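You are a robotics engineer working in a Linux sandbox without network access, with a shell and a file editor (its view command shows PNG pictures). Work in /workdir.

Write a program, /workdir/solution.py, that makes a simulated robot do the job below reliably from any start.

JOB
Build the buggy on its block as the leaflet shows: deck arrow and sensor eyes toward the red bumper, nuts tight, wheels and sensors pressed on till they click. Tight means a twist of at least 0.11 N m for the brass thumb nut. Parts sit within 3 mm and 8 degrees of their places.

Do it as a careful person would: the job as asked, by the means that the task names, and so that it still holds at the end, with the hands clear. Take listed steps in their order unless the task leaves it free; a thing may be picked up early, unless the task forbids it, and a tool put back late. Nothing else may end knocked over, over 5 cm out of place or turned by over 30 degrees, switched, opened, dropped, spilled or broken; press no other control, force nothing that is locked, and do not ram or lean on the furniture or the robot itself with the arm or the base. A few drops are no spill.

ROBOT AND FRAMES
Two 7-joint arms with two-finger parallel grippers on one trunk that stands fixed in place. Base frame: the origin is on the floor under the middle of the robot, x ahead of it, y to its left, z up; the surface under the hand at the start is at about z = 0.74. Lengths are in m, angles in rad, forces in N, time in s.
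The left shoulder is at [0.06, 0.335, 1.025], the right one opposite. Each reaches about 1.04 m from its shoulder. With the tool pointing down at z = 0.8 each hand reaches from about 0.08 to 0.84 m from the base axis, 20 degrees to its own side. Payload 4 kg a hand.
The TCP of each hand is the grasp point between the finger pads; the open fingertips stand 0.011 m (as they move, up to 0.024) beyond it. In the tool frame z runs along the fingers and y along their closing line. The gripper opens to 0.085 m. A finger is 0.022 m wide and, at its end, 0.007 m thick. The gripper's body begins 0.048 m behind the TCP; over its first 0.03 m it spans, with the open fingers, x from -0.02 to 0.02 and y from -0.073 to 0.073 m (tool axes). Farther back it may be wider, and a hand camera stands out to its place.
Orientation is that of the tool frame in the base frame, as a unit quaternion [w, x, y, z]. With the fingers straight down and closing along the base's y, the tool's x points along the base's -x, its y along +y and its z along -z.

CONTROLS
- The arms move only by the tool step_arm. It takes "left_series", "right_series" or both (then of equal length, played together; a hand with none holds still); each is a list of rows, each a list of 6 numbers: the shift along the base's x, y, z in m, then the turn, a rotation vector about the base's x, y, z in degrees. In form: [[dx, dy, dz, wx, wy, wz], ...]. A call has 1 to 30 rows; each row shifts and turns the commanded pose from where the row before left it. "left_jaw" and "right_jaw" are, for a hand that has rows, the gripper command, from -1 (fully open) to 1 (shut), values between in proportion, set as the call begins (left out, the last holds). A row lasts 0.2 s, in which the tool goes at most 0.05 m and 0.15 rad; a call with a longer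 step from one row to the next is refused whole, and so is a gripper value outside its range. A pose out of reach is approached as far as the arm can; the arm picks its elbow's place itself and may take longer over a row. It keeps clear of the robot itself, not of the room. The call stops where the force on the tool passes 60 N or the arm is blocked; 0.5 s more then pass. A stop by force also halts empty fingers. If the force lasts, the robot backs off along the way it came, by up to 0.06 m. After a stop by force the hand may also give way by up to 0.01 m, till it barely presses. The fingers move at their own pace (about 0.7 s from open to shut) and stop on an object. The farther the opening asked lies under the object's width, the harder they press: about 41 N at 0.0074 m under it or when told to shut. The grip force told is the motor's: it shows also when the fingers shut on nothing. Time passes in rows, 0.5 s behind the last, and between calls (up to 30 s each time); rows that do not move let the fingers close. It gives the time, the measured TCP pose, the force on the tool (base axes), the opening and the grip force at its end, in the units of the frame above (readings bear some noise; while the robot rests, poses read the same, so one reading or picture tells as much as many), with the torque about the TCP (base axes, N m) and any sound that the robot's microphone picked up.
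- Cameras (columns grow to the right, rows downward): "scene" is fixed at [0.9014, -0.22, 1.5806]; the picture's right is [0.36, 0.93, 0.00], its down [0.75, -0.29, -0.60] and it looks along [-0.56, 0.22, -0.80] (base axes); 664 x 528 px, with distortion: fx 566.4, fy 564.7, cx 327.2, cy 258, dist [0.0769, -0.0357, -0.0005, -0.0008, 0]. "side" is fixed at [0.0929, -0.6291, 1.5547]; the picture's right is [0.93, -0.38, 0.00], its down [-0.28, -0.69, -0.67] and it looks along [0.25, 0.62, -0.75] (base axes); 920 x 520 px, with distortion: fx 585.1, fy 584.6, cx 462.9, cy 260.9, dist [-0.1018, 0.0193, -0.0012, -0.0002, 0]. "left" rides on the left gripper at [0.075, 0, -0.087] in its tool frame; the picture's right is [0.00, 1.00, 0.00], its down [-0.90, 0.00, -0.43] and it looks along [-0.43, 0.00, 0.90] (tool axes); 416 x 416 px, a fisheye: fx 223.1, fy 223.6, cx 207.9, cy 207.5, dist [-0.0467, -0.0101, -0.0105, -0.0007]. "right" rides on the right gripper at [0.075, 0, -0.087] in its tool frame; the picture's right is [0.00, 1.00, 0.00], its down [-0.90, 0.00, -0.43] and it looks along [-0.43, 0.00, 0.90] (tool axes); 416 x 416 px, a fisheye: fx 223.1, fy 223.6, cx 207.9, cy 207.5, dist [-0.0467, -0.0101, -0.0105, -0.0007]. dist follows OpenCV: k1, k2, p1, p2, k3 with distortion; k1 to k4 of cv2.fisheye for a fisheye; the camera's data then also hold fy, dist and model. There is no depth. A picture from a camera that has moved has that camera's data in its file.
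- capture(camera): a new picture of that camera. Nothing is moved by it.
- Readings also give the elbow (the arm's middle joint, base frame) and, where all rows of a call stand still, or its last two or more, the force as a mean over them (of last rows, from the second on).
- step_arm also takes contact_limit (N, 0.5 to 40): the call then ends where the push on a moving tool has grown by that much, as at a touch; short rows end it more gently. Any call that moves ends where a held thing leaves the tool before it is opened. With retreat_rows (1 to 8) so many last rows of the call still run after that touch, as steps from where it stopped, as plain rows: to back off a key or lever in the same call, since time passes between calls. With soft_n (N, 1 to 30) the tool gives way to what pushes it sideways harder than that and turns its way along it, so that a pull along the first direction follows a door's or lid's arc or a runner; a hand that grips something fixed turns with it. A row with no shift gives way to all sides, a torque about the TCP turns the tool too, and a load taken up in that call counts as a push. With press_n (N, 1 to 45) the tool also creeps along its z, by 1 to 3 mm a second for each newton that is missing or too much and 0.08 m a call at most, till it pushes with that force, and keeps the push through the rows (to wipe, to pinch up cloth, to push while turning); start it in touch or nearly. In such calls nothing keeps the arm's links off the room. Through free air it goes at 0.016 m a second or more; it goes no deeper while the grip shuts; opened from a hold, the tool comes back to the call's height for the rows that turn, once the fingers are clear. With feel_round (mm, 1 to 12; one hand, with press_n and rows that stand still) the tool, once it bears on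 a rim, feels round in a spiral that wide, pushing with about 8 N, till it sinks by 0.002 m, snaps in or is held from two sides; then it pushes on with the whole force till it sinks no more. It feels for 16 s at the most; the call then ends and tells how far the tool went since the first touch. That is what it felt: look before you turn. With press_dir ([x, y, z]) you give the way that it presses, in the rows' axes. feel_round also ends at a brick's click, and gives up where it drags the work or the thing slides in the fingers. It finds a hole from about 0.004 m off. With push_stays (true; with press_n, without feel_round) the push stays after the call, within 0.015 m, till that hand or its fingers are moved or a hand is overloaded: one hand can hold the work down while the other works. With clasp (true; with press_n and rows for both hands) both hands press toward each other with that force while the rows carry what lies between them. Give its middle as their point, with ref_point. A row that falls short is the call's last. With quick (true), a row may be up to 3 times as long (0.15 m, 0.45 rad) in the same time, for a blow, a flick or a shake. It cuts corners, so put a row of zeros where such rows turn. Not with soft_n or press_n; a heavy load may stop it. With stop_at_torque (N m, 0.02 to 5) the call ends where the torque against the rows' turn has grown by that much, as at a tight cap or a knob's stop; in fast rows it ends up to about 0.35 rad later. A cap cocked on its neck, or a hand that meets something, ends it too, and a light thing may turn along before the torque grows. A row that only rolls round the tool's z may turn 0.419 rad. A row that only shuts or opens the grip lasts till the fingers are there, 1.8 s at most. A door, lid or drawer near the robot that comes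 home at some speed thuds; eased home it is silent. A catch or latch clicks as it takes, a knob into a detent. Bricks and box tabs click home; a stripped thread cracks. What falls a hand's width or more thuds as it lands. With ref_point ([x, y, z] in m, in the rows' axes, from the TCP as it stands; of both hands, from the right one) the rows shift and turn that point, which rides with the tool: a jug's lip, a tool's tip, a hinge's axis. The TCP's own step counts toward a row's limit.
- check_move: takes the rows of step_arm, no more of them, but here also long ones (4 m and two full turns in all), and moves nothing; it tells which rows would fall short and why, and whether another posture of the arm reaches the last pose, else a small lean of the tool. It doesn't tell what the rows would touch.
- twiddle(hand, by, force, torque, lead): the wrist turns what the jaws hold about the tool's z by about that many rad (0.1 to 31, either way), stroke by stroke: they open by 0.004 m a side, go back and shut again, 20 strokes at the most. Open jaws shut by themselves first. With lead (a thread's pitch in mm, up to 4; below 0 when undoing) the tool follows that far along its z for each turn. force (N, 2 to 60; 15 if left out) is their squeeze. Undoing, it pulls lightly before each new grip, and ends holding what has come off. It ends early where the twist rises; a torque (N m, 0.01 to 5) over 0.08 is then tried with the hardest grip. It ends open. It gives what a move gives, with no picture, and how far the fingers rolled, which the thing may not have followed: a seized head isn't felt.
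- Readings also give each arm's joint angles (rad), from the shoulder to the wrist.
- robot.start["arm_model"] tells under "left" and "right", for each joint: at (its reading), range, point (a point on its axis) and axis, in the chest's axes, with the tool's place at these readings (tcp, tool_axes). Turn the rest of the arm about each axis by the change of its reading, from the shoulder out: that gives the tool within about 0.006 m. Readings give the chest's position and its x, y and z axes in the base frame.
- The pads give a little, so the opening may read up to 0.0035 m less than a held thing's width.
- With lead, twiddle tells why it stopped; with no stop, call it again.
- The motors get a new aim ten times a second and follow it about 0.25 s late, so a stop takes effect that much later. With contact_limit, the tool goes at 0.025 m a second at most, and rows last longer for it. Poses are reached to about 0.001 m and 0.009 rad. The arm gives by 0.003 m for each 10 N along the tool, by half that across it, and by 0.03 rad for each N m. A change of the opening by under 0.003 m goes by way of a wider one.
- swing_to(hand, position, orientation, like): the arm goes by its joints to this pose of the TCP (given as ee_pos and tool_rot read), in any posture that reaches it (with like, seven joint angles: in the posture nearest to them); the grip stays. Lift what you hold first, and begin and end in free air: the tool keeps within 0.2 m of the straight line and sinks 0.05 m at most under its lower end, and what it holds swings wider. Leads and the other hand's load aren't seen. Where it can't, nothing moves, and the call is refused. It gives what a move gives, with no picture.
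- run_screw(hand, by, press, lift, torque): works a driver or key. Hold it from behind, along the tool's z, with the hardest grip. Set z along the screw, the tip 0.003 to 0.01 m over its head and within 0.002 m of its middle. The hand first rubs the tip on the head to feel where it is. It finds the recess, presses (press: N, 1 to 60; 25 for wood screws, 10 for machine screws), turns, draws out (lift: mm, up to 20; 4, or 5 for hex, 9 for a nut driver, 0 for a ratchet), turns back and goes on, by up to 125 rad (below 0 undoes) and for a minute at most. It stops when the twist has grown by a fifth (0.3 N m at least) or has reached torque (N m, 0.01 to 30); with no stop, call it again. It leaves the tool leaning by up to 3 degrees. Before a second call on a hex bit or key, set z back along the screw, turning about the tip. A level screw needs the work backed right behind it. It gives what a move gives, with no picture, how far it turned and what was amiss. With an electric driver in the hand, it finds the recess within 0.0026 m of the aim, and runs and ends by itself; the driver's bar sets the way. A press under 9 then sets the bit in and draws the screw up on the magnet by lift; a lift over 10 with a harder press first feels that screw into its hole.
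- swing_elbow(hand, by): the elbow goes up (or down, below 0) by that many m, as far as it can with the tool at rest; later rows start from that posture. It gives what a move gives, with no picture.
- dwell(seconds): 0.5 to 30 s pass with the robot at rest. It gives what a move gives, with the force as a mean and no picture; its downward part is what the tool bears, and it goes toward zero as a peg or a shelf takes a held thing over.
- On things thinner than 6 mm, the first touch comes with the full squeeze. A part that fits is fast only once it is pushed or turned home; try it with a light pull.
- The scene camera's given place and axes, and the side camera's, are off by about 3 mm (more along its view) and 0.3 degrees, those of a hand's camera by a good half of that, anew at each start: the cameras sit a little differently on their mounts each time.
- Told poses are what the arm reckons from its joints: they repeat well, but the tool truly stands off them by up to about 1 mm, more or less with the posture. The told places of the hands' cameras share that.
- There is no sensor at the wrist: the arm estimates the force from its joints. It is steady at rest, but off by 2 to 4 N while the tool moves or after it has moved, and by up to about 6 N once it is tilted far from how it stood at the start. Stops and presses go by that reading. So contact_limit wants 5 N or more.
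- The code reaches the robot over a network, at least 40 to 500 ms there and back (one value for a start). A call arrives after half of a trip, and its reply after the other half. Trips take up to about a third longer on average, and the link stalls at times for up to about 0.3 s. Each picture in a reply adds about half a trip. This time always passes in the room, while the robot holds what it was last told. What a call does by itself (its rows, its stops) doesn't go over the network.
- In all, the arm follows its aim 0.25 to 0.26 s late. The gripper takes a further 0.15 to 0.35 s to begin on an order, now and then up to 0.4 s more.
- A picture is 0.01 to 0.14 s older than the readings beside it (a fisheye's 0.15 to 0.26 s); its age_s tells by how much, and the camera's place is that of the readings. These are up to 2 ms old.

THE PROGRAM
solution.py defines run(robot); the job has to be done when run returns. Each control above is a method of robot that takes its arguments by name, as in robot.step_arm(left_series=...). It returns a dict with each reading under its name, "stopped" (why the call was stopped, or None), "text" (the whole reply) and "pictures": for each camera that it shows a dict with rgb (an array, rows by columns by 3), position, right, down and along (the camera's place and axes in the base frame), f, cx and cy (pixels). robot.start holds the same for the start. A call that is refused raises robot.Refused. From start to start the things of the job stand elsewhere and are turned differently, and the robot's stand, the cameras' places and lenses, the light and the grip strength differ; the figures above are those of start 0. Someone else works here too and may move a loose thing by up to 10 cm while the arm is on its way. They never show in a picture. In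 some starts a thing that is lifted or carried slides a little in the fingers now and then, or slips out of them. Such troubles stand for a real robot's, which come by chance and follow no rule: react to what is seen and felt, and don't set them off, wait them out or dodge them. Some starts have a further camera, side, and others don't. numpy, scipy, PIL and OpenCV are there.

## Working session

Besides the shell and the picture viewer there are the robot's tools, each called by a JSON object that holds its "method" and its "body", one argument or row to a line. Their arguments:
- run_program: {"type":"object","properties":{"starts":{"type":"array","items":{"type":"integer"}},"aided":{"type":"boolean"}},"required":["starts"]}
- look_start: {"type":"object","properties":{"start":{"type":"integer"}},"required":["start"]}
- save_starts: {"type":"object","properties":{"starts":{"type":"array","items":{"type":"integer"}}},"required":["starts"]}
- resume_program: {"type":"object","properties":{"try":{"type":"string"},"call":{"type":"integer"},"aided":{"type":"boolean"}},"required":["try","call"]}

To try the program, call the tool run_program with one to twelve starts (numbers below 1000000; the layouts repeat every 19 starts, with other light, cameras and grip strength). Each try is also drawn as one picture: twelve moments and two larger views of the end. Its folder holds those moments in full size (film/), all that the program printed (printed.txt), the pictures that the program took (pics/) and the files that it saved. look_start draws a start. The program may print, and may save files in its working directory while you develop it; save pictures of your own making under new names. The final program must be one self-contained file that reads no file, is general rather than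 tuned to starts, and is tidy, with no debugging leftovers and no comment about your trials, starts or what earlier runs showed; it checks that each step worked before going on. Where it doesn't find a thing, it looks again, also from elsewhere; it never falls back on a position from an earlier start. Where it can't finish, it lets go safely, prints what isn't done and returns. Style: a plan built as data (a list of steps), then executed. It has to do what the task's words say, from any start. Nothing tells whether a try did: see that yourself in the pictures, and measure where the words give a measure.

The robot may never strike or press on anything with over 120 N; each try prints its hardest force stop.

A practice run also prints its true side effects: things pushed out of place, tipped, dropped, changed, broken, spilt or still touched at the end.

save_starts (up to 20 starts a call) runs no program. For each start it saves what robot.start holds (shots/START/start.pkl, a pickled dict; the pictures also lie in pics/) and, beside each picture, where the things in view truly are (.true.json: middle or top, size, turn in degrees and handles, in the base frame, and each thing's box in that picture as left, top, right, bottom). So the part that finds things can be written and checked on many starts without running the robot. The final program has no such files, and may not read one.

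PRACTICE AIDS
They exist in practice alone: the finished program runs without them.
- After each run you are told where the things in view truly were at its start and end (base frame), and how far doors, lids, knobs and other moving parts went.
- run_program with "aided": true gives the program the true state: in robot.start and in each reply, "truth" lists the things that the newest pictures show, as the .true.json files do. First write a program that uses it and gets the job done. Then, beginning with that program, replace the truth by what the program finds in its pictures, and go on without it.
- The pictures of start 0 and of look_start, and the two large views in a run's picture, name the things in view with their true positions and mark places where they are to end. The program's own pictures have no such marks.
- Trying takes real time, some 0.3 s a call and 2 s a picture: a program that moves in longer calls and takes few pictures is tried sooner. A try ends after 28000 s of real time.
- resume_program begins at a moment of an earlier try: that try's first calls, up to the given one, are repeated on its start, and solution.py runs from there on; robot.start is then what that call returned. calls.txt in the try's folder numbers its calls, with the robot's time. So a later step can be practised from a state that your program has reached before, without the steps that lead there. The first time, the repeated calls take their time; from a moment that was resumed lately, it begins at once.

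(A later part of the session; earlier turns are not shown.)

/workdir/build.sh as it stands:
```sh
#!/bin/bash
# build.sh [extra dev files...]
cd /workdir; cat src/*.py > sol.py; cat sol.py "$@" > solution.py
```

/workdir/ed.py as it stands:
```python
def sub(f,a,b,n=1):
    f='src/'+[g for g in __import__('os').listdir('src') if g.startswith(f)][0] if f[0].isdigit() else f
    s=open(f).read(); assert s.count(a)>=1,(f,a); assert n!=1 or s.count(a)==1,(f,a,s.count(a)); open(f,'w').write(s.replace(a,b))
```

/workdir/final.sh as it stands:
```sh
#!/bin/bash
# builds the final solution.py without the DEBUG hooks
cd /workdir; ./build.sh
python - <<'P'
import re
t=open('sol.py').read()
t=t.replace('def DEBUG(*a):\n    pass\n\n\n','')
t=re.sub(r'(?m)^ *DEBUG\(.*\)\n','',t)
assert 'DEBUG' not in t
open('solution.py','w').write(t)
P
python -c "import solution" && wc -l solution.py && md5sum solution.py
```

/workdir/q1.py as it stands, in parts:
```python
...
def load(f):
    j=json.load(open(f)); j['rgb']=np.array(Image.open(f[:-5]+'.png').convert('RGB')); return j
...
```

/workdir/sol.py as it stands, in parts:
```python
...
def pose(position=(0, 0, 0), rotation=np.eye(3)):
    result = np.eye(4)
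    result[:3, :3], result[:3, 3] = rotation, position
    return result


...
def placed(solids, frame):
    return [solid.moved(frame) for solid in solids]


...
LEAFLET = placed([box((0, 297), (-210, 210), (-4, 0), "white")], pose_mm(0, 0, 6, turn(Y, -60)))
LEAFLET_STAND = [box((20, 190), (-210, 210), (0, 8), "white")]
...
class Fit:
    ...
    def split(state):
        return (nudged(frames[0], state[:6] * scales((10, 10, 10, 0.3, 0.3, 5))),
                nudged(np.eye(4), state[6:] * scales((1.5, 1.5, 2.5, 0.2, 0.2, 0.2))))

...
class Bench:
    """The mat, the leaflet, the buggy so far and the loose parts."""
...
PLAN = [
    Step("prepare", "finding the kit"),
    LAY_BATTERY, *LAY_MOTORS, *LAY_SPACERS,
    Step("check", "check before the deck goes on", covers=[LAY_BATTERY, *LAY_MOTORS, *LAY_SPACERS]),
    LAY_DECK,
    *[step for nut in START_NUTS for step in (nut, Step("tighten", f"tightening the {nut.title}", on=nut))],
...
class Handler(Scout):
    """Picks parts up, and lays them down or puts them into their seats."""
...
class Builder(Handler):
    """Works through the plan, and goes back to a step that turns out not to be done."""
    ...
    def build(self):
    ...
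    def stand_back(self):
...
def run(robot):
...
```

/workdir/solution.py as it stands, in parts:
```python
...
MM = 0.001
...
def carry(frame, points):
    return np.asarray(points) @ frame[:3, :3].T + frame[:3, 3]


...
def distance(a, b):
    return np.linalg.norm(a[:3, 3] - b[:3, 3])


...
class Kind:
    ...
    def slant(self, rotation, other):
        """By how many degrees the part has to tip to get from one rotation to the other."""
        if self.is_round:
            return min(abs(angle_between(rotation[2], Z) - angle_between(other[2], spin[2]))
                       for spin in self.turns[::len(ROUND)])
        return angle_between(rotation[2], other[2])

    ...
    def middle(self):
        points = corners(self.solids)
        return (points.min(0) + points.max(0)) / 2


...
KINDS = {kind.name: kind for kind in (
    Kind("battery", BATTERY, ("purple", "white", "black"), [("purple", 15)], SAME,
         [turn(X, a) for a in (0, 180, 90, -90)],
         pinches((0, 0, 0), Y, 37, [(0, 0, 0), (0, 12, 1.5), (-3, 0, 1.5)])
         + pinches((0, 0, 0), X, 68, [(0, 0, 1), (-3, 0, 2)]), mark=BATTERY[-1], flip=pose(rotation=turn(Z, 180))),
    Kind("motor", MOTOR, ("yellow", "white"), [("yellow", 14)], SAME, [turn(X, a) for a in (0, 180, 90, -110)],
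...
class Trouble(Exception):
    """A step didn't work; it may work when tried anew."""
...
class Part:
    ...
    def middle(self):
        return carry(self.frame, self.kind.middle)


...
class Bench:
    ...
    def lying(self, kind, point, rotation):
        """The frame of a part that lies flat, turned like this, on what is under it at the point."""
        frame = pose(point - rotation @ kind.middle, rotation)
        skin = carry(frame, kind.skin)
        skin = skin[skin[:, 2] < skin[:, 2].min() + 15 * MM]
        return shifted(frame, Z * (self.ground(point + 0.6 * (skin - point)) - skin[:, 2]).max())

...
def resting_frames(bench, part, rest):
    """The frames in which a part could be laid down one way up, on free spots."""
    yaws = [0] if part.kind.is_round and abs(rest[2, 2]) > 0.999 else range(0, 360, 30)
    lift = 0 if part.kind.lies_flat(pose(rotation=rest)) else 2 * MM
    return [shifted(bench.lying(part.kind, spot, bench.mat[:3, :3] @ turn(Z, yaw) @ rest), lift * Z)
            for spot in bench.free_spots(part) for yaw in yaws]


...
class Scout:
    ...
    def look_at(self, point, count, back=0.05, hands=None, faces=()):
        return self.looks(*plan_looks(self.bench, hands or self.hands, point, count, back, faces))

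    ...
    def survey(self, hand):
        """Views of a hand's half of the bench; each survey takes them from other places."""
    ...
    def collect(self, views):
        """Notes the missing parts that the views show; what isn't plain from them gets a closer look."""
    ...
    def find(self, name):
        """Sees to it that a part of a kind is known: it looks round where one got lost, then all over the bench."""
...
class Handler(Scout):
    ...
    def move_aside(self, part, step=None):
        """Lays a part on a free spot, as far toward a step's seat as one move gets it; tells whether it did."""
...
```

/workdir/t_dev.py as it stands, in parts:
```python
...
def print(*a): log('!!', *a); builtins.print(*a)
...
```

View /workdir/o.png

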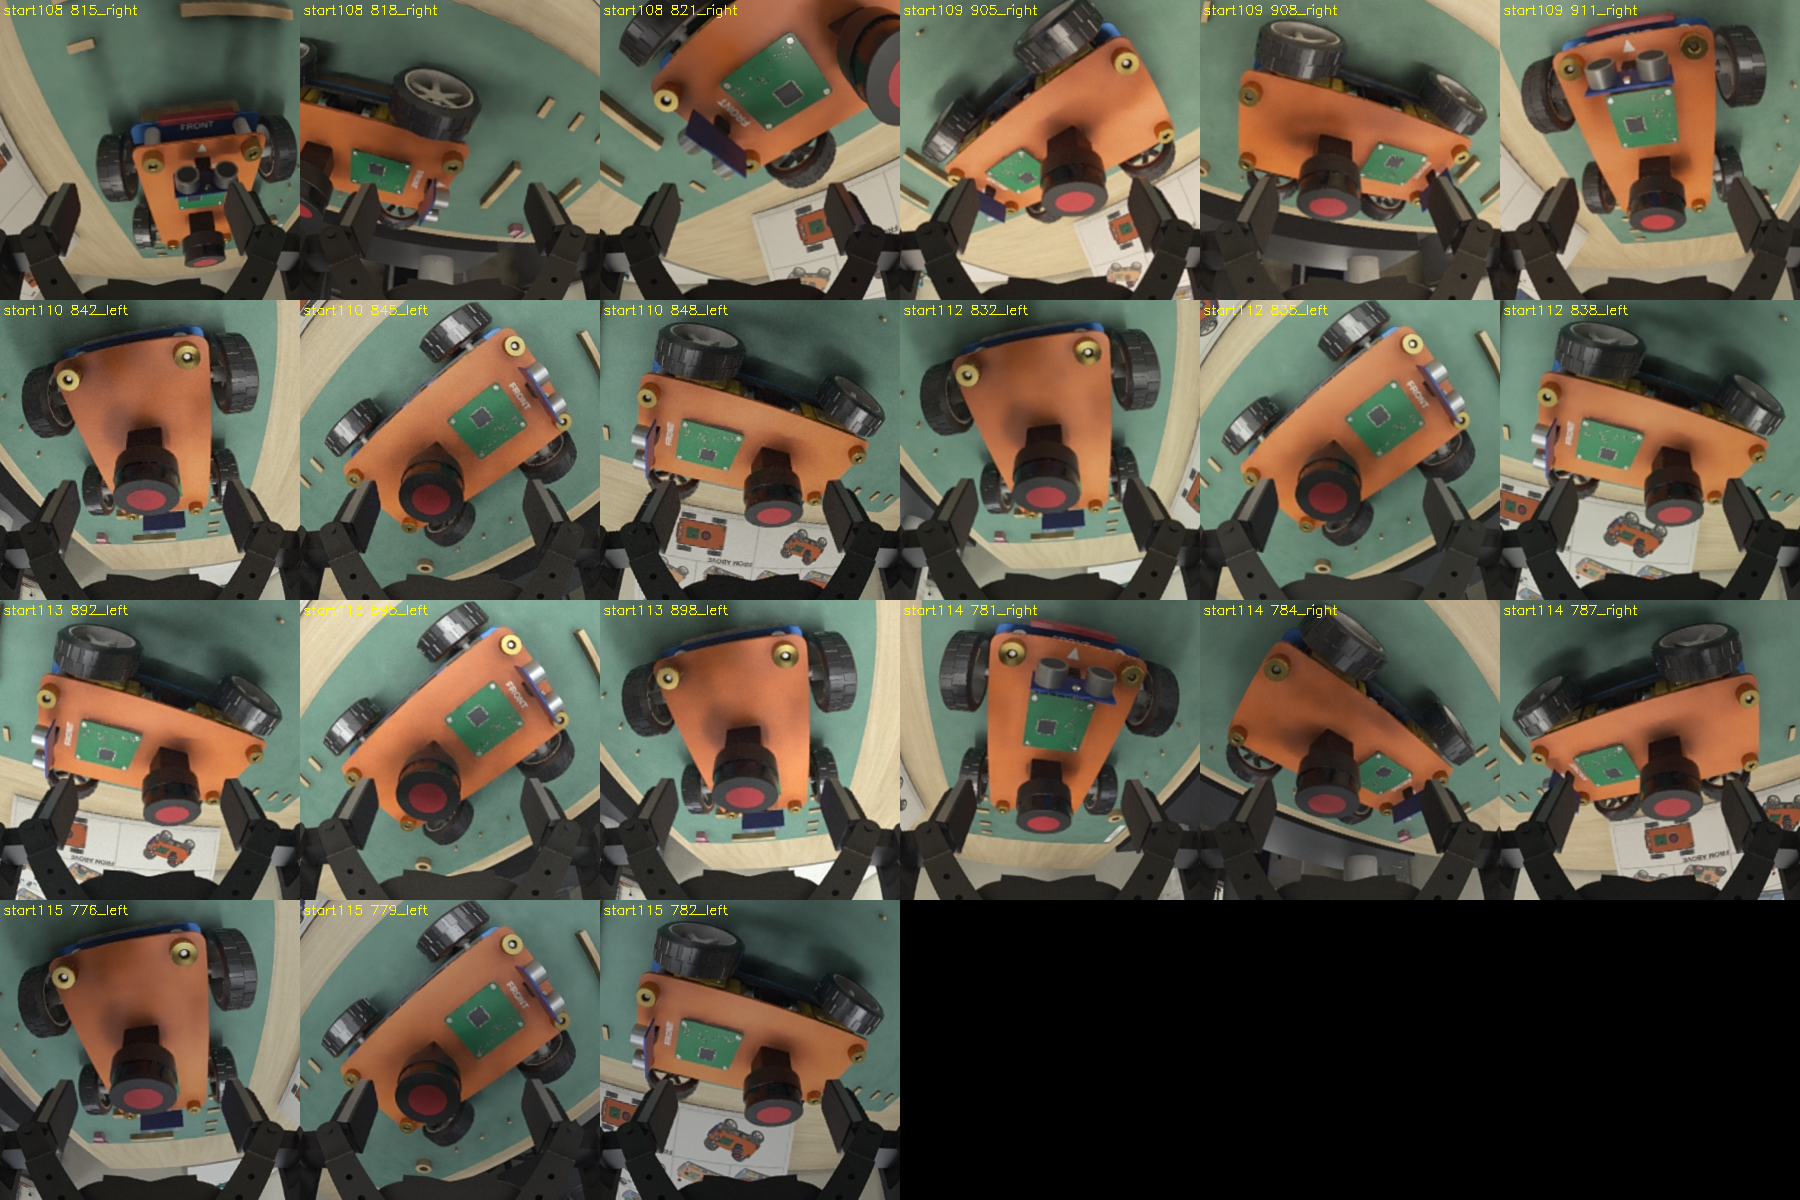

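```bash
cd /workdir && python - <<'P'
from ed import sub
sub('40','''    kind: Kind
    frame: np.ndarray

    @property
    def solids(self):''','''    kind: Kind
    frame: np.ndarray
    moved: bool = False     # whether a hand has laid it there

    @property
    def solids(self):''')
sub('40','''        if kind.is_round:
            hint = self.last_laid[:3, 2] if distance(self.last_laid, frame) < 0.04 else Z
''','''        moved = distance(self.last_laid, frame) < 0.04
        if kind.is_round:
            hint = self.last_laid[:3, 2] if moved else Z
''')
sub('40','''        self.loose.append(Part(kind, frame))
''','''        self.loose.append(Part(kind, frame, moved))

    def covers(self, kind):
        """The loose parts under which one of a kind may be hidden; first those that lie higher than they should."""
        def rank(part):
            rest = min(part.kind.rests, key=lambda rest: part.kind.slant(rest, part.frame[:3, :3]))
            flat = carry(self.lying(part.kind, part.middle, rest), part.kind.middle)
            return part.middle[2] < flat[2] + 3 * MM, part.kind.size

        return sorted((part for part in self.loose if part.kind.size > kind.size and not part.moved), key=rank)
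''')
old='''    def find(self, name):
        """Sees to it that a part of a kind is known: it looks round where one got lost, then all over the bench."""
        def none():
            return not any(part.kind.name == name for part in self.bench.loose)

        point, self.lost_near = self.lost_near, None
        if point is not None and any(map(self.missing, KINDS)):
            self.collect(self.look_at(np.r_[point[:2], self.bench.mat[2, 3]], 3, 0.15))
        if none():
            self.collect([view for hand in self.hands for view in self.survey(hand)])
        if none():
            raise Trouble(f"no {name} is to be seen")
'''
sub('60',old,'''    def search_at(self, point, back):
        self.collect(self.look_at(np.r_[point[:2], self.bench.mat[2, 3]], 3, back))

    def search_all_over(self):
        self.collect([view for hand in self.hands for view in self.survey(hand)])
''')
sub('60','''    def choose(self, step, without=None, askew=False):''','''    def find(self, name):
        """Sees to it that a part of a kind is known: it looks where one got lost, all over, then under another part."""
        def none():
            return not any(part.kind.name == name for part in self.bench.loose)

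        point, self.lost_near = self.lost_near, None
        if point is not None and any(map(self.missing, KINDS)):
            self.search_at(point, 0.15)
        if none():
            self.search_all_over()
        if none():
            lifted = next(filter(self.move_aside, self.bench.covers(KINDS[name])), None)
            if lifted:
                self.search_at(lifted.middle, 0.08)
        if none():
            raise Trouble(f"no {name} is to be seen")

    def choose(self, step, without=None, askew=False):''')
sub('60','''        if any(map(self.missing, KINDS)):
            self.collect([view for hand in self.hands for view in self.survey(hand)])
''','''        if any(map(self.missing, KINDS)):
            self.search_all_over()
''')
P
./final.sh; awk 'length>120' solution.py; grep -n "def slant" -A12 solution.py; grep -n "def lies_flat" -A6 solution.py; grep -n "covers" solution.py
python - <<'P'
import pickle, numpy as np
from solution import *
print({k:round(v.size*1000,1) for k,v in KINDS.items()})
L=pickle.load(open('runs/018_start35/log.pkl','rb')); print(L.keys(), list(L['states'])[:30]); d=L['states']['s18']['bench']; print(d.keys(), [(n,np.round(f[:3,3],3)) for n,f in d['loose']], type(d['mounted']))
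P
```

```text
2192 solution.py
5232e5b9f415c022f88055d1c6a95047  solution.py
401:    def slant(self, rotation, other):
402-        """By how many degrees the part has to tip to get from one rotation to the other."""
403-        if self.is_round:
404-            return min(abs(angle_between(rotation[2], Z) - angle_between(other[2], spin[2]))
405-                       for spin in self.turns[::len(ROUND)])
406-        return angle_between(rotation[2], other[2])
407-
408-    def lies_flat(self, frame):
409-        return min(self.slant(frame[:3, :3], rest) for rest in self.rests) < 4
410-
411-    @cached_property
412-    def skin(self):
413-        return np.vstack([solid.skin(max(1.5 * MM, self.size / 15)) for solid in self.solids])
408:    def lies_flat(self, frame):
409-        return min(self.slant(frame[:3, :3], rest) for rest in self.rests) < 4
410-
411-    @cached_property
412-    def skin(self):
413-        return np.vstack([solid.skin(max(1.5 * MM, self.size / 15)) for solid in self.solids])
414-
208:    """A cylinder that covers a span along an axis through a point, in millimetres."""
1225:    def covers(self, kind):
1318:    covers: list = field(default_factory=list)
1338:    Step("check", "check before the deck goes on", covers=[LAY_BATTERY, *LAY_MOTORS, *LAY_SPACERS]),
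1346:    Step("check", "last check", covers=[*START_NUTS, *CLICK_WHEELS, CLICK_SONAR, CLICK_SCANNER]),
1862:            lifted = next(filter(self.move_aside, self.bench.covers(KINDS[name])), None)
2179:        for earlier in step.covers:
{'battery': np.float64(37.8), 'motor': np.float64(37.3), 'spacer': np.float64(13.0), 'deck': np.float64(109.3), 'nut': np.float64(9.2), 'wheel': np.float64(32.1), 'scanner': np.float64(27.9), 'sonar': np.float64(27.4)}
dict_keys(['views', 'states', 'truths']) ['s0', 's1', 'i1', 's2', 'i2', 's3', 'i3', 's4', 'i4', 's5', 'i5', 's6', 'i6', 's7', 'i7', 's8', 'i8', 's9', 'i9', 's10', 's11', 'i11', 's12', 'i12', 's13', 's14', 'i14', 's15', 's16', 'i16']
dict_keys(['chassis', 'mat', 'leaflet', 'mounted', 'loose']) [('wheel', array([ 0.559, -0.448,  0.778])), ('wheel', array([ 0.56 , -0.353,  0.778])), ('wheel', array([0.559, 0.112, 0.778])), ('scanner', array([0.532, 0.188, 0.749])), ('wheel', array([0.561, 0.017, 0.778])), ('sonar', array([ 0.328, -0.236,  0.771]))] <class 'dict'>
```

```bash
cd /workdir && python - <<'P'
from ed import sub
sub('60','''        if none():
            self.search_all_over()
        if none():
            lifted''','''        for _ in range(2):
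            if none():
                self.search_all_over()
        if none():
            lifted''')
sub('40','def covers(self, kind):','def hiders(self, kind):')
sub('60','self.bench.covers(KINDS[name])','self.bench.hiders(KINDS[name])')
P
./final.sh
cat > q3.py <<'P'
import sys, re
src=open('smoke.py').read().split('try: run(R)')[0]
case=sys.argv.pop(1)
exec(src)
L35=pickle.load(open('runs/018_start35/log.pkl','rb'))
state='s18' if case=='nut' else 's9'
d=L35['states'][state]['bench']; B=Builder(R,PLAN); b=B.bench=Bench(d['chassis']); b.mat=d['mat']; b.leaflet=placed(LEAFLET+LEAFLET_STAND,d['leaflet'])
b.loose=[Part(KINDS[n],f) for n,f in d['loose'] if n!=case]
n=int(state[1:]); B.done=set(PLAN[:n])
for st in PLAN[:n]:
    if st.kind: b.mounted[st]=Part(KINDS[st.kind],st.seat)
print([(p.kind.name,np.round(p.middle,3)) for p in b.hiders(KINDS[case])])
hidden=Part(KINDS[case],pose((0.3355,-0.2444,0.7533))) if case=='nut' else None
B.homes=list(b.loose)
ma=Handler.move_aside
def newma(s,part,step=None):
    t=time.time(); ok=ma(s,part,step); print('move aside',part.kind.name,ok,round(time.time()-t,1),[(p.kind.name,np.round(p.middle,3),p.moved) for p in b.loose if p.moved],flush=True)
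    if ok and hidden and part.kind.name=='sonar': B.homes=[hidden]
    return ok
Handler.move_aside=newma
del PLAN[n+2:]
if case!='nut': B.homes=[p for p in B.homes if p.kind.name!=case]
B.build(); B.stand_back(); print('left',[s.title for s in B.to_do])
P
(timeout 250 python q3.py nut clean 0 57 240 > q3a.txt 2>&1 &) ; timeout 250 python q3.py spacer clean 0 57 240 > q3b.txt 2>&1; sleep 2; cut -c1-400 q3a.txt q3b.txt
```

```text
2193 solution.py
b4ae7f2619ecb8fcabd346acecab6a37  solution.py
[('sonar', array([ 0.333, -0.242,  0.766])), ('scanner', array([0.532, 0.188, 0.759])), ('wheel', array([ 0.562, -0.448,  0.778])), ('wheel', array([ 0.562, -0.353,  0.778])), ('wheel', array([0.561, 0.112, 0.778])), ('wheel', array([0.559, 0.017, 0.778]))]
move aside sonar True 0.9 [('sonar', array([0.44 , 0.07 , 0.755]), np.True_)]
left []
[('sonar', array([ 0.333, -0.242,  0.766])), ('deck', array([ 0.44 , -0.402,  0.777])), ('scanner', array([0.532, 0.188, 0.759])), ('wheel', array([ 0.562, -0.448,  0.778])), ('wheel', array([ 0.562, -0.353,  0.778])), ('wheel', array([0.561, 0.112, 0.778])), ('wheel', array([0.559, 0.017, 0.778]))]
move aside sonar True 0.9 [('sonar', array([0.44 , 0.07 , 0.755]), np.True_)]
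rear right spacer: no spacer is to be seen
move aside deck True 0.7 [('sonar', array([0.44 , 0.07 , 0.755]), np.True_), ('deck', array([0.425, 0.295, 0.755]), np.True_)]
rear right spacer: no spacer is to be seen
move aside scanner True 0.2 [('sonar', array([0.44 , 0.07 , 0.755]), np.True_), ('deck', array([0.425, 0.295, 0.755]), np.True_), ('scanner', array([0.53 , 0.205, 0.759]), np.True_)]
rear right spacer: no spacer is to be seen
move aside wheel True 0.6 [('sonar', array([0.44 , 0.07 , 0.755]), np.True_), ('deck', array([0.425, 0.295, 0.755]), np.True_), ('scanner', array([0.53 , 0.205, 0.759]), np.True_), ('wheel', array([ 0.485, -0.005,  0.778]), np.True_)]
rear right spacer: no spacer is to be seen
move aside wheel True 0.5 [('sonar', array([0.44 , 0.07 , 0.755]), np.True_), ('deck', array([0.425, 0.295, 0.755]), np.True_), ('scanner', array([0.53 , 0.205, 0.759]), np.True_), ('wheel', array([ 0.485, -0.005,  0.778]), np.True_), ('wheel', array([0.41 , 0.01 , 0.778]), np.True_)]
rear right spacer: no spacer is to be seen
move aside wheel True 0.4 [('sonar', array([0.44 , 0.07 , 0.755]), np.True_), ('deck', array([0.425, 0.295, 0.755]), np.True_), ('scanner', array([0.53 , 0.205, 0.759]), np.True_), ('wheel', array([ 0.485, -0.005,  0.778]), np.True_), ('wheel', array([0.41 , 0.01 , 0.778]), np.True_), ('wheel', array([0.5  , 0.115, 0.778]), np.True_)]
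rear right spacer: no spacer is to be seen
move aside wheel True 0.6 [('sonar', array([0.44 , 0.07 , 0.755]), np.True_), ('deck', array([0.425, 0.295, 0.755]), np.True_), ('scanner', array([0.53 , 0.205, 0.759]), np.True_), ('wheel', array([ 0.485, -0.005,  0.778]), np.True_), ('wheel', array([0.41 , 0.01 , 0.778]), np.True_), ('wheel', array([0.5  , 0.115, 0.778]), np.True_), ('wheel', array([0.38 , 0.115, 0.778]), np.True_)]
rear right spacer: no spacer is to be seen
rear right spacer: no spacer is to be seen
left ['rear right spacer', 'check before the deck goes on']
```

```bash
cd /workdir && python - <<'P'
from ed import sub
sub('60','''    def move_aside(self, part, step=None):
        """Lays a part on a free spot, as far toward a step's seat as one move gets it; tells whether it did."""
''','''    def move_aside(self, part, step=None, least=0):
        """Lays a part on a free spot at least so far off, and tells whether it did.

        With a step, the part gets as far toward that step's seat as one move takes it.
        """
''')
sub('60','''            goals = resting_frames(self.bench, part, rest)
            if step and''','''            goals = [goal for goal in resting_frames(self.bench, part, rest) if distance(goal, part.frame) >= least]
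            if step and''')
sub('60','''        if none():
            lifted = next(filter(self.move_aside, self.bench.hiders(KINDS[name])), None)
            if lifted:
                self.search_at(lifted.middle, 0.08)
''','''        for part in self.bench.hiders(KINDS[name]) if none() else ():
            if self.move_aside(part, least=2 * part.kind.size):
                self.search_at(part.middle, 0.08)
                break
''')
P
./final.sh; awk 'length>120' solution.py; sed -i 's/def newma(s,part,step=None):/def newma(s,part,step=None,least=0):/; s/ok=ma(s,part,step)/ok=ma(s,part,step,least)/' q3.py
(timeout 400 python smoke.py faulty 3 57 380 > q3c.txt 2>&1 &); timeout 250 python q3.py nut clean 0 57 240 > q3a.txt 2>&1 ; timeout 250 python q3.py spacer clean 0 57 240 > q3b.txt 2>&1; cut -c1-300 q3a.txt q3b.txt | head -14; diff old/solution_final2.py solution.py; sleep 150; cat q3c.txt | cut -c1-150
```

```text
2196 solution.py
3deba6f19ac6f57a1b6b7f5929c86174  solution.py
[('sonar', array([ 0.333, -0.242,  0.766])), ('scanner', array([0.532, 0.188, 0.759])), ('wheel', array([ 0.562, -0.448,  0.778])), ('wheel', array([ 0.562, -0.353,  0.778])), ('wheel', array([0.561, 0.112, 0.778])), ('wheel', array([0.559, 0.017, 0.778]))]
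move aside sonar True 1.0 [('sonar', array([0.44 , 0.07 , 0.755]), np.True_)]
left []
[('sonar', array([ 0.333, -0.242,  0.766])), ('deck', array([ 0.44 , -0.402,  0.777])), ('scanner', array([0.532, 0.188, 0.759])), ('wheel', array([ 0.562, -0.448,  0.778])), ('wheel', array([ 0.562, -0.353,  0.778])), ('wheel', array([0.561, 0.112, 0.778])), ('wheel', array([0.559, 0.017, 0.778]))]
move aside sonar True 0.8 [('sonar', array([0.44 , 0.07 , 0.755]), np.True_)]
rear right spacer: no spacer is to be seen
move aside deck True 0.8 [('sonar', array([0.44 , 0.07 , 0.755]), np.True_), ('deck', array([0.425, 0.295, 0.755]), np.True_)]
rear right spacer: no spacer is to be seen
move aside scanner True 0.4 [('sonar', array([0.44 , 0.07 , 0.755]), np.True_), ('deck', array([0.425, 0.295, 0.755]), np.True_), ('scanner', array([ 0.485, -0.005,  0.767]), np.True_)]
rear right spacer: no spacer is to be seen
move aside wheel True 0.6 [('sonar', array([0.44 , 0.07 , 0.755]), np.True_), ('deck', array([0.425, 0.295, 0.755]), np.True_), ('scanner', array([ 0.485, -0.005,  0.767]), np.True_), ('wheel', array([ 0.35 , -0.38 ,  0.778]), np.True_)]
rear right spacer: no spacer is to be seen
move aside wheel True 0.6 [('sonar', array([0.44 , 0.07 , 0.755]), np.True_), ('deck', array([0.425, 0.295, 0.755]), np.True_), ('scanner', array([ 0.485, -0.005,  0.767]), np.True_), ('wheel', array([ 0.35 , -0.38 ,  0.778]), np.True_), ('wheel', array([ 0.335, -0.29 ,  0.778]), np.True_)]
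rear right spacer: no spacer is to be seen
969a970
>     moved: bool = False     # whether a hand has laid it there
1215a1217
>         moved = distance(self.last_laid, frame) < 0.04
1217c1219
<             hint = self.last_laid[:3, 2] if distance(self.last_laid, frame) < 0.04 else Z
---
>             hint = self.last_laid[:3, 2] if moved else Z
1221c1223,1232
<         self.loose.append(Part(kind, frame))
---
>         self.loose.append(Part(kind, frame, moved))
> 
>     def hiders(self, kind):
>         """The loose parts under which one of a kind may be hidden; first those that lie higher than they should."""
>         def rank(part):
>             rest = min(part.kind.rests, key=lambda rest: part.kind.slant(rest, part.frame[:3, :3]))
>             flat = carry(self.lying(part.kind, part.middle, rest), part.kind.middle)
>             return part.middle[2] < flat[2] + 3 * MM, part.kind.size
> 
>         return sorted((part for part in self.loose if part.kind.size > kind.size and not part.moved), key=rank)
1720,1723c1731,1732
<     def find(self, name):
<         """Sees to it that a part of a kind is known: it looks round where one got lost, then all over the bench."""
<         def none():
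<             return not any(part.kind.name == name for part in self.bench.loose)
---
>     def search_at(self, point, back):
>         self.collect(self.look_at(np.r_[point[:2], self.bench.mat[2, 3]], 3, back))
1725,1731c1734,1735
<         point, self.lost_near = self.lost_near, None
<         if point is not None and any(map(self.missing, KINDS)):
<             self.collect(self.look_at(np.r_[point[:2], self.bench.mat[2, 3]], 3, 0.15))
<         if none():
<             self.collect([view for hand in self.hands for view in self.survey(hand)])
<         if none():
<             raise Trouble(f"no {name} is to be seen")
---
>     def search_all_over(self):
>         self.collect([view for hand in self.hands for view in self.survey(hand)])
1826,1827c1830,1834
<     def move_aside(self, part, step=None):
<         """Lays a part on a free spot, as far toward a step's seat as one move gets it; tells whether it did."""
---
>     def move_aside(self, part, step=None, least=0):
>         """Lays a part on a free spot at least so far off, and tells whether it did.
> 
>         With a step, the part gets as far toward that step's seat as one move takes it.
>         """
1835c1842
<             goals = resting_frames(self.bench, part, rest)
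---
>             goals = [goal for goal in resting_frames(self.bench, part, rest) if distance(goal, part.frame) >= least]
1846a1854,1871
>     def find(self, name):
>         """Sees to it that a part of a kind is known: it looks where one got lost, all over, then under another part."""
>         def none():
>             return not any(part.kind.name == name for part in self.bench.loose)
> 
>         point, self.lost_near = self.lost_near, None
>         if point is not None and any(map(self.missing, KINDS)):
>             self.search_at(point, 0.15)
>         for _ in range(2):
>             if none():
>                 self.search_all_over()
>         for part in self.bench.hiders(KINDS[name]) if none() else ():
>             if self.move_aside(part, least=2 * part.kind.size):
>                 self.search_at(part.middle, 0.08)
>                 break
>         if none():
>             raise Trouble(f"no {name} is to be seen")
> 
2049c2074
<             self.collect([view for hand in self.hands for view in self.survey(hand)])
---
>             self.search_all_over()
tightening the rear right nut: the nut doesn't catch its thread this way up
front right wheel: the buggy isn't where it was
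front right wheel: the front right wheel doesn't go into its place
front right wheel: the right arm can't get there
front right wheel: the front right wheel doesn't go into its place
front right wheel: the front right wheel isn't in its place
rear right wheel: the rear right wheel doesn't go into its place
The buggy is built.
```

```bash
cd /workdir && cp -r src old/src_final3 && cp solution.py old/solution_final3.py && md5sum solution.py
```

```text
3deba6f19ac6f57a1b6b7f5929c86174  solution.py
```

{"method": "run_program", "body": {
  "starts": [116,117,118,119,120,121,122,130]
}}

```text
start 116: the program ran to its end; ended at 1744 s after 891 calls; force stops 0; side effects: none; picture: runs/025_start116/film.png
truly, at the start (base frame, m): purple drive battery middle [0.364, 0.297, 0.754], turned -97.0 degrees; yellow gear motor middle [0.461, 0.11, 0.759], turned 90.0 degrees; white deck spacer middle [0.317, 0.163, 0.751], turned 91.0 degrees; yellow gear motor middle [0.528, 0.11, 0.759], turned 90.0 degrees; white deck spacer middle [0.311, -0.144, 0.751], turned -10.0 degrees; yellow gear motor middle [0.461, 0.215, 0.759], turned -90.0 degrees; white deck spacer middle [0.675, -0.252, 0.751], turned -85.0 degrees; yellow gear motor middle [0.528, 0.215, 0.759], turned -90.0 degrees; white deck spacer middle [0.305, -0.331, 0.751], turned -14.0 degrees; orange buggy deck middle [0.49, -0.302, 0.776], turned -90.0 degrees; white-rimmed road wheel middle [0.611, 0.117, 0.778], turned -90.0 degrees; white-rimmed road wheel middle [0.611, 0.212, 0.778], turned -90.0 degrees; white-rimmed road wheel middle [0.612, -0.253, 0.778], turned -90.0 degrees; white-rimmed road wheel middle [0.612, -0.348, 0.778], turned -90.0 degrees; brass thumb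 nut middle [0.461, -0.063, 0.753], turned -41.0 degrees; brass thumb nut middle [0.674, -0.101, 0.748], turned -70.0 degrees
truly, at the end (base frame, m): purple drive battery middle [0.534, -0.07, 0.784], turned -90.0 degrees; yellow gear motor middle [0.486, -0.11, 0.786], turned 90.0 degrees; white deck spacer middle [0.57, 0.016, 0.786], turned 0.0 degrees; yellow gear motor middle [0.582, -0.11, 0.786], turned 90.0 degrees; white deck spacer middle [0.499, -0.156, 0.786], turned 66.0 degrees; yellow gear motor middle [0.486, -0.029, 0.786], turned -90.0 degrees; white deck spacer middle [0.57, -0.156, 0.786], turned -25.0 degrees; yellow gear motor middle [0.582, -0.029, 0.786], turned -90.0 degrees; white deck spacer middle [0.498, 0.016, 0.786], turned 75.0 degrees; orange buggy deck middle [0.534, -0.07, 0.812], turned -90.0 degrees; white-rimmed road wheel middle [0.602, -0.008, 0.786], turned 89.0 degrees; white-rimmed road wheel middle [0.466, -0.008, 0.786], turned -90.0 degrees; white-rimmed road wheel middle [0.602, -0.131, 0.786], turned 89.0 degrees; white-rimmed road wheel middle [0.466, -0.131, 0.786], turned -90.0 degrees; brass thumb nut middle [0.498, -0.156, 0.806], turned -32.0 degrees; brass thumb nut middle [0.498, 0.016, 0.806], turned 15.0 degrees
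rear left wheel: the rear left wheel doesn't go into its place
The buggy is built.

start 117: the program ran to its end; ended at 1587 s after 744 calls; force stops 0; side effects: none; picture: runs/025_start117/film.png
truly, at the start (base frame, m): purple drive battery middle [0.45, 0.022, 0.757], turned -42.0 degrees; yellow gear motor middle [0.461, 0.109, 0.759], turned 90.0 degrees; white deck spacer middle [0.689, 0.106, 0.751], turned -77.0 degrees; yellow gear motor middle [0.529, 0.109, 0.759], turned 90.0 degrees; white deck spacer middle [0.355, -0.182, 0.759], turned -109.0 degrees; yellow gear motor middle [0.461, 0.215, 0.759], turned -90.0 degrees; white deck spacer middle [0.316, -0.207, 0.751], turned 116.0 degrees; yellow gear motor middle [0.529, 0.215, 0.759], turned -90.0 degrees; white deck spacer middle [0.357, -0.351, 0.759], turned 50.0 degrees; orange buggy deck middle [0.49, -0.302, 0.776], turned -90.0 degrees; white-rimmed road wheel middle [0.612, 0.116, 0.778], turned -90.0 degrees; white-rimmed road wheel middle [0.612, 0.211, 0.778], turned -90.0 degrees; white-rimmed road wheel middle [0.612, -0.254, 0.778], turned -90.0 degrees; white-rimmed road wheel middle [0.612, -0.349, 0.778], turned -90.0 degrees; brass thumb nut middle [0.416, -0.4, 0.753], turned 87.0 degrees; brass thumb nut middle [0.37, -0.006, 0.753], turned -165.0 degrees
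truly, at the end (base frame, m): purple drive battery middle [0.534, -0.071, 0.784], turned -90.0 degrees; yellow gear motor middle [0.486, -0.11, 0.786], turned 90.0 degrees; white deck spacer middle [0.571, 0.015, 0.786], turned -140.0 degrees; yellow gear motor middle [0.582, -0.111, 0.786], turned 89.0 degrees; white deck spacer middle [0.57, -0.156, 0.786], turned -51.0 degrees; yellow gear motor middle [0.486, -0.03, 0.786], turned -90.0 degrees; white deck spacer middle [0.498, -0.156, 0.786], turned -156.0 degrees; yellow gear motor middle [0.582, -0.031, 0.786], turned -91.0 degrees; white deck spacer middle [0.499, 0.016, 0.786], turned -10.0 degrees; orange buggy deck middle [0.534, -0.07, 0.812], turned -90.0 degrees; white-rimmed road wheel middle [0.602, -0.01, 0.786], turned 89.0 degrees; white-rimmed road wheel middle [0.466, -0.009, 0.786], turned -91.0 degrees; white-rimmed road wheel middle [0.601, -0.132, 0.786], turned 88.0 degrees; white-rimmed road wheel middle [0.466, -0.131, 0.786], turned -90.0 degrees; brass thumb nut middle [0.571, 0.015, 0.806], turned 135.0 degrees; brass thumb nut middle [0.497, -0.156, 0.806], turned 171.0 degrees
The buggy is built.

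start 118: the program ran to its end; ended at 1880 s after 732 calls; force stops 0; side effects: none; picture: runs/025_start118/film.png
truly, at the start (base frame, m): purple drive battery middle [0.357, 0.275, 0.757], turned 103.0 degrees; yellow gear motor middle [0.461, 0.16, 0.759], turned 90.0 degrees; white deck spacer middle [0.297, 0.005, 0.751], turned -66.0 degrees; yellow gear motor middle [0.528, 0.16, 0.759], turned 90.0 degrees; white deck spacer middle [0.358, -0.031, 0.759], turned 93.0 degrees; yellow gear motor middle [0.461, 0.265, 0.759], turned -90.0 degrees; white deck spacer middle [0.337, -0.221, 0.759], turned 123.0 degrees; yellow gear motor middle [0.528, 0.265, 0.759], turned -90.0 degrees; white deck spacer middle [0.357, 0.108, 0.759], turned -3.0 degrees; orange buggy deck middle [0.49, -0.252, 0.776], turned -90.0 degrees; white-rimmed road wheel middle [0.611, 0.167, 0.778], turned -90.0 degrees; white-rimmed road wheel middle [0.611, 0.262, 0.778], turned -90.0 degrees; white-rimmed road wheel middle [0.612, -0.203, 0.778], turned -90.0 degrees; white-rimmed road wheel middle [0.612, -0.298, 0.778], turned -90.0 degrees; brass thumb nut middle [0.297, 0.179, 0.745], turned 65.0 degrees; brass thumb nut middle [0.567, 0.13, 0.753], turned 15.0 degrees
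truly, at the end (base frame, m): purple drive battery middle [0.535, -0.019, 0.784], turned -90.0 degrees; yellow gear motor middle [0.487, -0.059, 0.786], turned 90.0 degrees; white deck spacer middle [0.499, 0.067, 0.786], turned -96.0 degrees; yellow gear motor middle [0.582, -0.06, 0.786], turned 90.0 degrees; white deck spacer middle [0.571, -0.105, 0.786], turned 139.0 degrees; yellow gear motor middle [0.487, 0.021, 0.786], turned -90.0 degrees; white deck spacer middle [0.499, -0.105, 0.786], turned -159.0 degrees; yellow gear motor middle [0.583, 0.021, 0.786], turned -90.0 degrees; white deck spacer middle [0.571, 0.067, 0.786], turned -67.0 degrees; orange buggy deck middle [0.535, -0.019, 0.812], turned -90.0 degrees; white-rimmed road wheel middle [0.603, 0.043, 0.786], turned 89.0 degrees; white-rimmed road wheel middle [0.467, 0.042, 0.786], turned -90.0 degrees; white-rimmed road wheel middle [0.603, -0.081, 0.786], turned 89.0 degrees; white-rimmed road wheel middle [0.467, -0.08, 0.786], turned -90.0 degrees; brass thumb nut middle [0.499, 0.067, 0.806], turned 58.0 degrees; brass thumb nut middle [0.499, -0.105, 0.806], turned -26.0 degrees
The buggy is built.

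start 119: the program ran to its end; ended at 1604 s after 752 calls; force stops 0; side effects: none; picture: runs/025_start119/film.png
truly, at the start (base frame, m): purple drive battery middle [0.41, 0.335, 0.749], turned -83.0 degrees; yellow gear motor middle [0.461, 0.11, 0.759], turned 90.0 degrees; white deck spacer middle [0.445, -0.007, 0.759], turned 6.0 degrees; yellow gear motor middle [0.528, 0.11, 0.759], turned 90.0 degrees; white deck spacer middle [0.313, -0.173, 0.746], turned 87.0 degrees; yellow gear motor middle [0.461, 0.215, 0.759], turned -90.0 degrees; white deck spacer middle [0.313, -0.025, 0.751], turned 60.0 degrees; yellow gear motor middle [0.528, 0.215, 0.759], turned -90.0 degrees; white deck spacer middle [0.42, 0.096, 0.759], turned -165.0 degrees; orange buggy deck middle [0.49, -0.302, 0.776], turned -90.0 degrees; white-rimmed road wheel middle [0.611, 0.117, 0.778], turned -90.0 degrees; white-rimmed road wheel middle [0.611, 0.212, 0.778], turned -90.0 degrees; white-rimmed road wheel middle [0.612, -0.253, 0.778], turned -90.0 degrees; white-rimmed road wheel middle [0.612, -0.348, 0.778], turned -90.0 degrees; brass thumb nut middle [0.368, -0.242, 0.753], turned 65.0 degrees; brass thumb nut middle [0.362, -0.351, 0.753], turned 1.0 degrees
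truly, at the end (base frame, m): purple drive battery middle [0.535, -0.069, 0.784], turned -89.0 degrees; yellow gear motor middle [0.488, -0.11, 0.786], turned 90.0 degrees; white deck spacer middle [0.572, -0.155, 0.786], turned 53.0 degrees; yellow gear motor middle [0.583, -0.109, 0.786], turned 91.0 degrees; white deck spacer middle [0.498, 0.016, 0.786], turned -157.0 degrees; yellow gear motor middle [0.486, -0.029, 0.786], turned -90.0 degrees; white deck spacer middle [0.5, -0.156, 0.786], turned 136.0 degrees; yellow gear motor middle [0.582, -0.028, 0.786], turned -89.0 degrees; white deck spacer middle [0.57, 0.017, 0.786], turned -122.0 degrees; orange buggy deck middle [0.535, -0.07, 0.812], turned -90.0 degrees; white-rimmed road wheel middle [0.602, -0.007, 0.786], turned 91.0 degrees; white-rimmed road wheel middle [0.466, -0.008, 0.786], turned -90.0 degrees; white-rimmed road wheel middle [0.603, -0.13, 0.786], turned 90.0 degrees; white-rimmed road wheel middle [0.468, -0.131, 0.786], turned -90.0 degrees; brass thumb nut middle [0.5, -0.156, 0.806], turned 68.0 degrees; brass thumb nut middle [0.498, 0.016, 0.806], turned 34.0 degrees
rear left spacer: the spacer isn't where it was
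The buggy is built.

start 120: the program ran to its end; ended at 2070 s after 850 calls; force stops 0; side effects: none; picture: runs/025_start120/film.png
truly, at the start (base frame, m): purple drive battery middle [0.343, 0.345, 0.757], turned 108.0 degrees; yellow gear motor middle [0.411, 0.21, 0.759], turned 90.0 degrees; white deck spacer middle [0.279, -0.042, 0.759], turned -47.0 degrees; yellow gear motor middle [0.479, 0.21, 0.759], turned 90.0 degrees; white deck spacer middle [0.573, -0.052, 0.759], turned -116.0 degrees; yellow gear motor middle [0.411, 0.315, 0.759], turned -90.0 degrees; white deck spacer middle [0.266, -0.201, 0.751], turned -156.0 degrees; yellow gear motor middle [0.479, 0.315, 0.759], turned -90.0 degrees; white deck spacer middle [0.359, 0.235, 0.759], turned -176.0 degrees; orange buggy deck middle [0.44, -0.202, 0.776], turned -90.0 degrees; white-rimmed road wheel middle [0.562, 0.216, 0.778], turned -90.0 degrees; white-rimmed road wheel middle [0.562, 0.311, 0.778], turned -90.0 degrees; white-rimmed road wheel middle [0.562, -0.154, 0.778], turned -90.0 degrees; white-rimmed road wheel middle [0.562, -0.249, 0.778], turned -90.0 degrees; brass thumb nut middle [0.579, 0.075, 0.753], turned 165.0 degrees; brass thumb nut middle [0.413, -0.019, 0.753], turned 8.0 degrees
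truly, at the end (base frame, m): purple drive battery middle [0.484, 0.03, 0.784], turned -90.0 degrees; yellow gear motor middle [0.436, -0.01, 0.786], turned 90.0 degrees; white deck spacer middle [0.448, -0.056, 0.786], turned -20.0 degrees; yellow gear motor middle [0.531, -0.011, 0.786], turned 91.0 degrees; white deck spacer middle [0.52, -0.056, 0.786], turned -55.0 degrees; yellow gear motor middle [0.436, 0.069, 0.786], turned -89.0 degrees; white deck spacer middle [0.448, 0.116, 0.786], turned 113.0 degrees; yellow gear motor middle [0.531, 0.069, 0.786], turned -90.0 degrees; white deck spacer middle [0.52, 0.115, 0.786], turned 84.0 degrees; orange buggy deck middle [0.484, 0.03, 0.812], turned -90.0 degrees; white-rimmed road wheel middle [0.551, 0.091, 0.786], turned 91.0 degrees; white-rimmed road wheel middle [0.416, 0.091, 0.786], turned -89.0 degrees; white-rimmed road wheel middle [0.551, -0.032, 0.786], turned 91.0 degrees; white-rimmed road wheel middle [0.416, -0.032, 0.786], turned -90.0 degrees; brass thumb nut middle [0.52, -0.057, 0.806], turned 149.0 degrees; brass thumb nut middle [0.448, 0.115, 0.806], turned 108.0 degrees
sonar: the left arm can't get there
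sonar: the left arm can't get there
The buggy is built.

start 121: the program ran to its end; ended at 1672 s after 776 calls; force stops 0; side effects: none; picture: runs/025_start121/film.png
truly, at the start (base frame, m): purple drive battery middle [0.262, 0.21, 0.755], turned 83.0 degrees; yellow gear motor middle [0.412, 0.16, 0.759], turned 90.0 degrees; white deck spacer middle [0.289, -0.1, 0.759], turned 56.0 degrees; yellow gear motor middle [0.479, 0.16, 0.759], turned 90.0 degrees; white deck spacer middle [0.398, 0.09, 0.759], turned 65.0 degrees; yellow gear motor middle [0.412, 0.265, 0.759], turned -90.0 degrees; white deck spacer middle [0.395, 0.319, 0.759], turned 64.0 degrees; yellow gear motor middle [0.479, 0.265, 0.759], turned -90.0 degrees; white deck spacer middle [0.395, -0.064, 0.759], turned 17.0 degrees; orange buggy deck middle [0.44, -0.252, 0.776], turned -90.0 degrees; white-rimmed road wheel middle [0.562, 0.166, 0.778], turned -90.0 degrees; white-rimmed road wheel middle [0.562, 0.261, 0.778], turned -90.0 degrees; white-rimmed road wheel middle [0.562, -0.204, 0.778], turned -90.0 degrees; white-rimmed road wheel middle [0.562, -0.299, 0.778], turned -90.0 degrees; brass thumb nut middle [0.247, -0.147, 0.745], turned 31.0 degrees; brass thumb nut middle [0.596, -0.036, 0.753], turned -22.0 degrees
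truly, at the end (base frame, m): purple drive battery middle [0.484, -0.02, 0.784], turned -90.0 degrees; yellow gear motor middle [0.436, -0.059, 0.786], turned 89.0 degrees; white deck spacer middle [0.447, -0.105, 0.786], turned 107.0 degrees; yellow gear motor middle [0.531, -0.06, 0.786], turned 90.0 degrees; white deck spacer middle [0.521, 0.066, 0.786], turned 111.0 degrees; yellow gear motor middle [0.436, 0.02, 0.786], turned -90.0 degrees; white deck spacer middle [0.449, 0.066, 0.786], turned -24.0 degrees; yellow gear motor middle [0.532, 0.019, 0.786], turned -90.0 degrees; white deck spacer middle [0.519, -0.106, 0.786], turned 74.0 degrees; orange buggy deck middle [0.484, -0.02, 0.812], turned -90.0 degrees; white-rimmed road wheel middle [0.552, 0.04, 0.786], turned 89.0 degrees; white-rimmed road wheel middle [0.416, 0.042, 0.786], turned -90.0 degrees; white-rimmed road wheel middle [0.551, -0.082, 0.786], turned 89.0 degrees; white-rimmed road wheel middle [0.416, -0.081, 0.786], turned -91.0 degrees; brass thumb nut middle [0.448, 0.066, 0.806], turned 23.0 degrees; brass thumb nut middle [0.447, -0.106, 0.806], turned -36.0 degrees
The buggy is built.

start 122: the program ran to its end; ended at 1459 s after 711 calls; force stops 0; side effects: none; picture: runs/025_start122/film.png
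truly, at the start (base frame, m): purple drive battery middle [0.331, 0.233, 0.757], turned -170.0 degrees; yellow gear motor middle [0.411, 0.11, 0.759], turned 90.0 degrees; white deck spacer middle [0.566, -0.011, 0.759], turned -25.0 degrees; yellow gear motor middle [0.478, 0.11, 0.759], turned 90.0 degrees; white deck spacer middle [0.597, 0.05, 0.759], turned 43.0 degrees; yellow gear motor middle [0.411, 0.215, 0.759], turned -90.0 degrees; white deck spacer middle [0.366, 0.007, 0.759], turned 143.0 degrees; yellow gear motor middle [0.478, 0.215, 0.759], turned -90.0 degrees; white deck spacer middle [0.357, 0.14, 0.759], turned 130.0 degrees; orange buggy deck middle [0.44, -0.302, 0.776], turned -90.0 degrees; white-rimmed road wheel middle [0.561, 0.117, 0.778], turned -90.0 degrees; white-rimmed road wheel middle [0.561, 0.212, 0.778], turned -90.0 degrees; white-rimmed road wheel middle [0.562, -0.253, 0.778], turned -90.0 degrees; white-rimmed road wheel middle [0.562, -0.348, 0.778], turned -90.0 degrees; brass thumb nut middle [0.365, -0.297, 0.753], turned -19.0 degrees; brass thumb nut middle [0.327, -0.379, 0.753], turned -114.0 degrees
truly, at the end (base frame, m): purple drive battery middle [0.485, -0.07, 0.784], turned -90.0 degrees; yellow gear motor middle [0.437, -0.109, 0.786], turned 90.0 degrees; white deck spacer middle [0.52, -0.156, 0.786], turned 51.0 degrees; yellow gear motor middle [0.532, -0.11, 0.786], turned 90.0 degrees; white deck spacer middle [0.521, 0.016, 0.786], turned -22.0 degrees; yellow gear motor middle [0.437, -0.029, 0.786], turned -91.0 degrees; white deck spacer middle [0.448, -0.155, 0.786], turned -156.0 degrees; yellow gear motor middle [0.533, -0.03, 0.786], turned -90.0 degrees; white deck spacer middle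 [0.449, 0.017, 0.786], turned 80.0 degrees; orange buggy deck middle [0.485, -0.07, 0.812], turned -90.0 degrees; white-rimmed road wheel middle [0.553, -0.009, 0.786], turned 90.0 degrees; white-rimmed road wheel middle [0.417, -0.007, 0.786], turned -91.0 degrees; white-rimmed road wheel middle [0.552, -0.131, 0.786], turned 89.0 degrees; white-rimmed road wheel middle [0.417, -0.131, 0.786], turned -91.0 degrees; brass thumb nut middle [0.448, -0.156, 0.806], turned 2.0 degrees; brass thumb nut middle [0.449, 0.016, 0.806], turned -4.0 degrees
The buggy is built.

start 130: the program ran to its end; ended at 1804 s after 895 calls; force stops 0; side effects: none; picture: runs/025_start130/film.png
truly, at the start (base frame, m): purple drive battery middle [0.316, 0.187, 0.755], turned 136.0 degrees; yellow gear motor middle [0.411, 0.009, 0.759], turned 90.0 degrees; white deck spacer middle [0.281, 0.107, 0.759], turned -113.0 degrees; yellow gear motor middle [0.479, 0.009, 0.759], turned 90.0 degrees; white deck spacer middle [0.584, -0.165, 0.759], turned 11.0 degrees; yellow gear motor middle [0.411, 0.115, 0.759], turned -90.0 degrees; white deck spacer middle [0.277, -0.135, 0.759], turned 58.0 degrees; yellow gear motor middle [0.479, 0.114, 0.759], turned -90.0 degrees; white deck spacer middle [0.405, -0.267, 0.759], turned 17.0 degrees; orange buggy deck middle [0.44, -0.402, 0.776], turned -90.0 degrees; white-rimmed road wheel middle [0.562, 0.016, 0.778], turned -90.0 degrees; white-rimmed road wheel middle [0.562, 0.111, 0.778], turned -90.0 degrees; white-rimmed road wheel middle [0.562, -0.354, 0.778], turned -90.0 degrees; white-rimmed road wheel middle [0.562, -0.449, 0.778], turned -90.0 degrees; brass thumb nut middle [0.335, -0.245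, 0.753], turned -90.0 degrees; brass thumb nut middle [0.366, -0.036, 0.753], turned 96.0 degrees
truly, at the end (base frame, m): yellow gear motor middle [0.437, -0.21, 0.786], turned 90.0 degrees; yellow gear motor middle [0.532, -0.211, 0.786], turned 90.0 degrees; white deck spacer middle [0.521, -0.257, 0.786], turned 84.0 degrees; yellow gear motor middle [0.437, -0.131, 0.786], turned -90.0 degrees; white deck spacer middle [0.521, -0.084, 0.786], turned 143.0 degrees; yellow gear motor middle [0.533, -0.13, 0.786], turned -90.0 degrees; white deck spacer middle [0.449, -0.257, 0.786], turned 94.0 degrees; orange buggy deck middle [0.485, -0.171, 0.812], turned -90.0 degrees; white-rimmed road wheel middle [0.553, -0.109, 0.786], turned 91.0 degrees; white-rimmed road wheel middle [0.417, -0.109, 0.786], turned -90.0 degrees; white-rimmed road wheel middle [0.553, -0.232, 0.786], turned 89.0 degrees; white-rimmed road wheel middle [0.417, -0.232, 0.786], turned -90.0 degrees; brass thumb nut middle [0.449, -0.085, 0.806], turned -114.0 degrees; brass thumb nut middle [0.449, -0.257, 0.806], turned 57.0 degrees; brass thumb nut middle [0.521, -0.085, 0.806], turned -96.0 degrees; brass thumb nut middle [0.521, -0.257, 0.806], turned -110.0 degrees
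rear right motor: the motor isn't where it was
The buggy is built.
```

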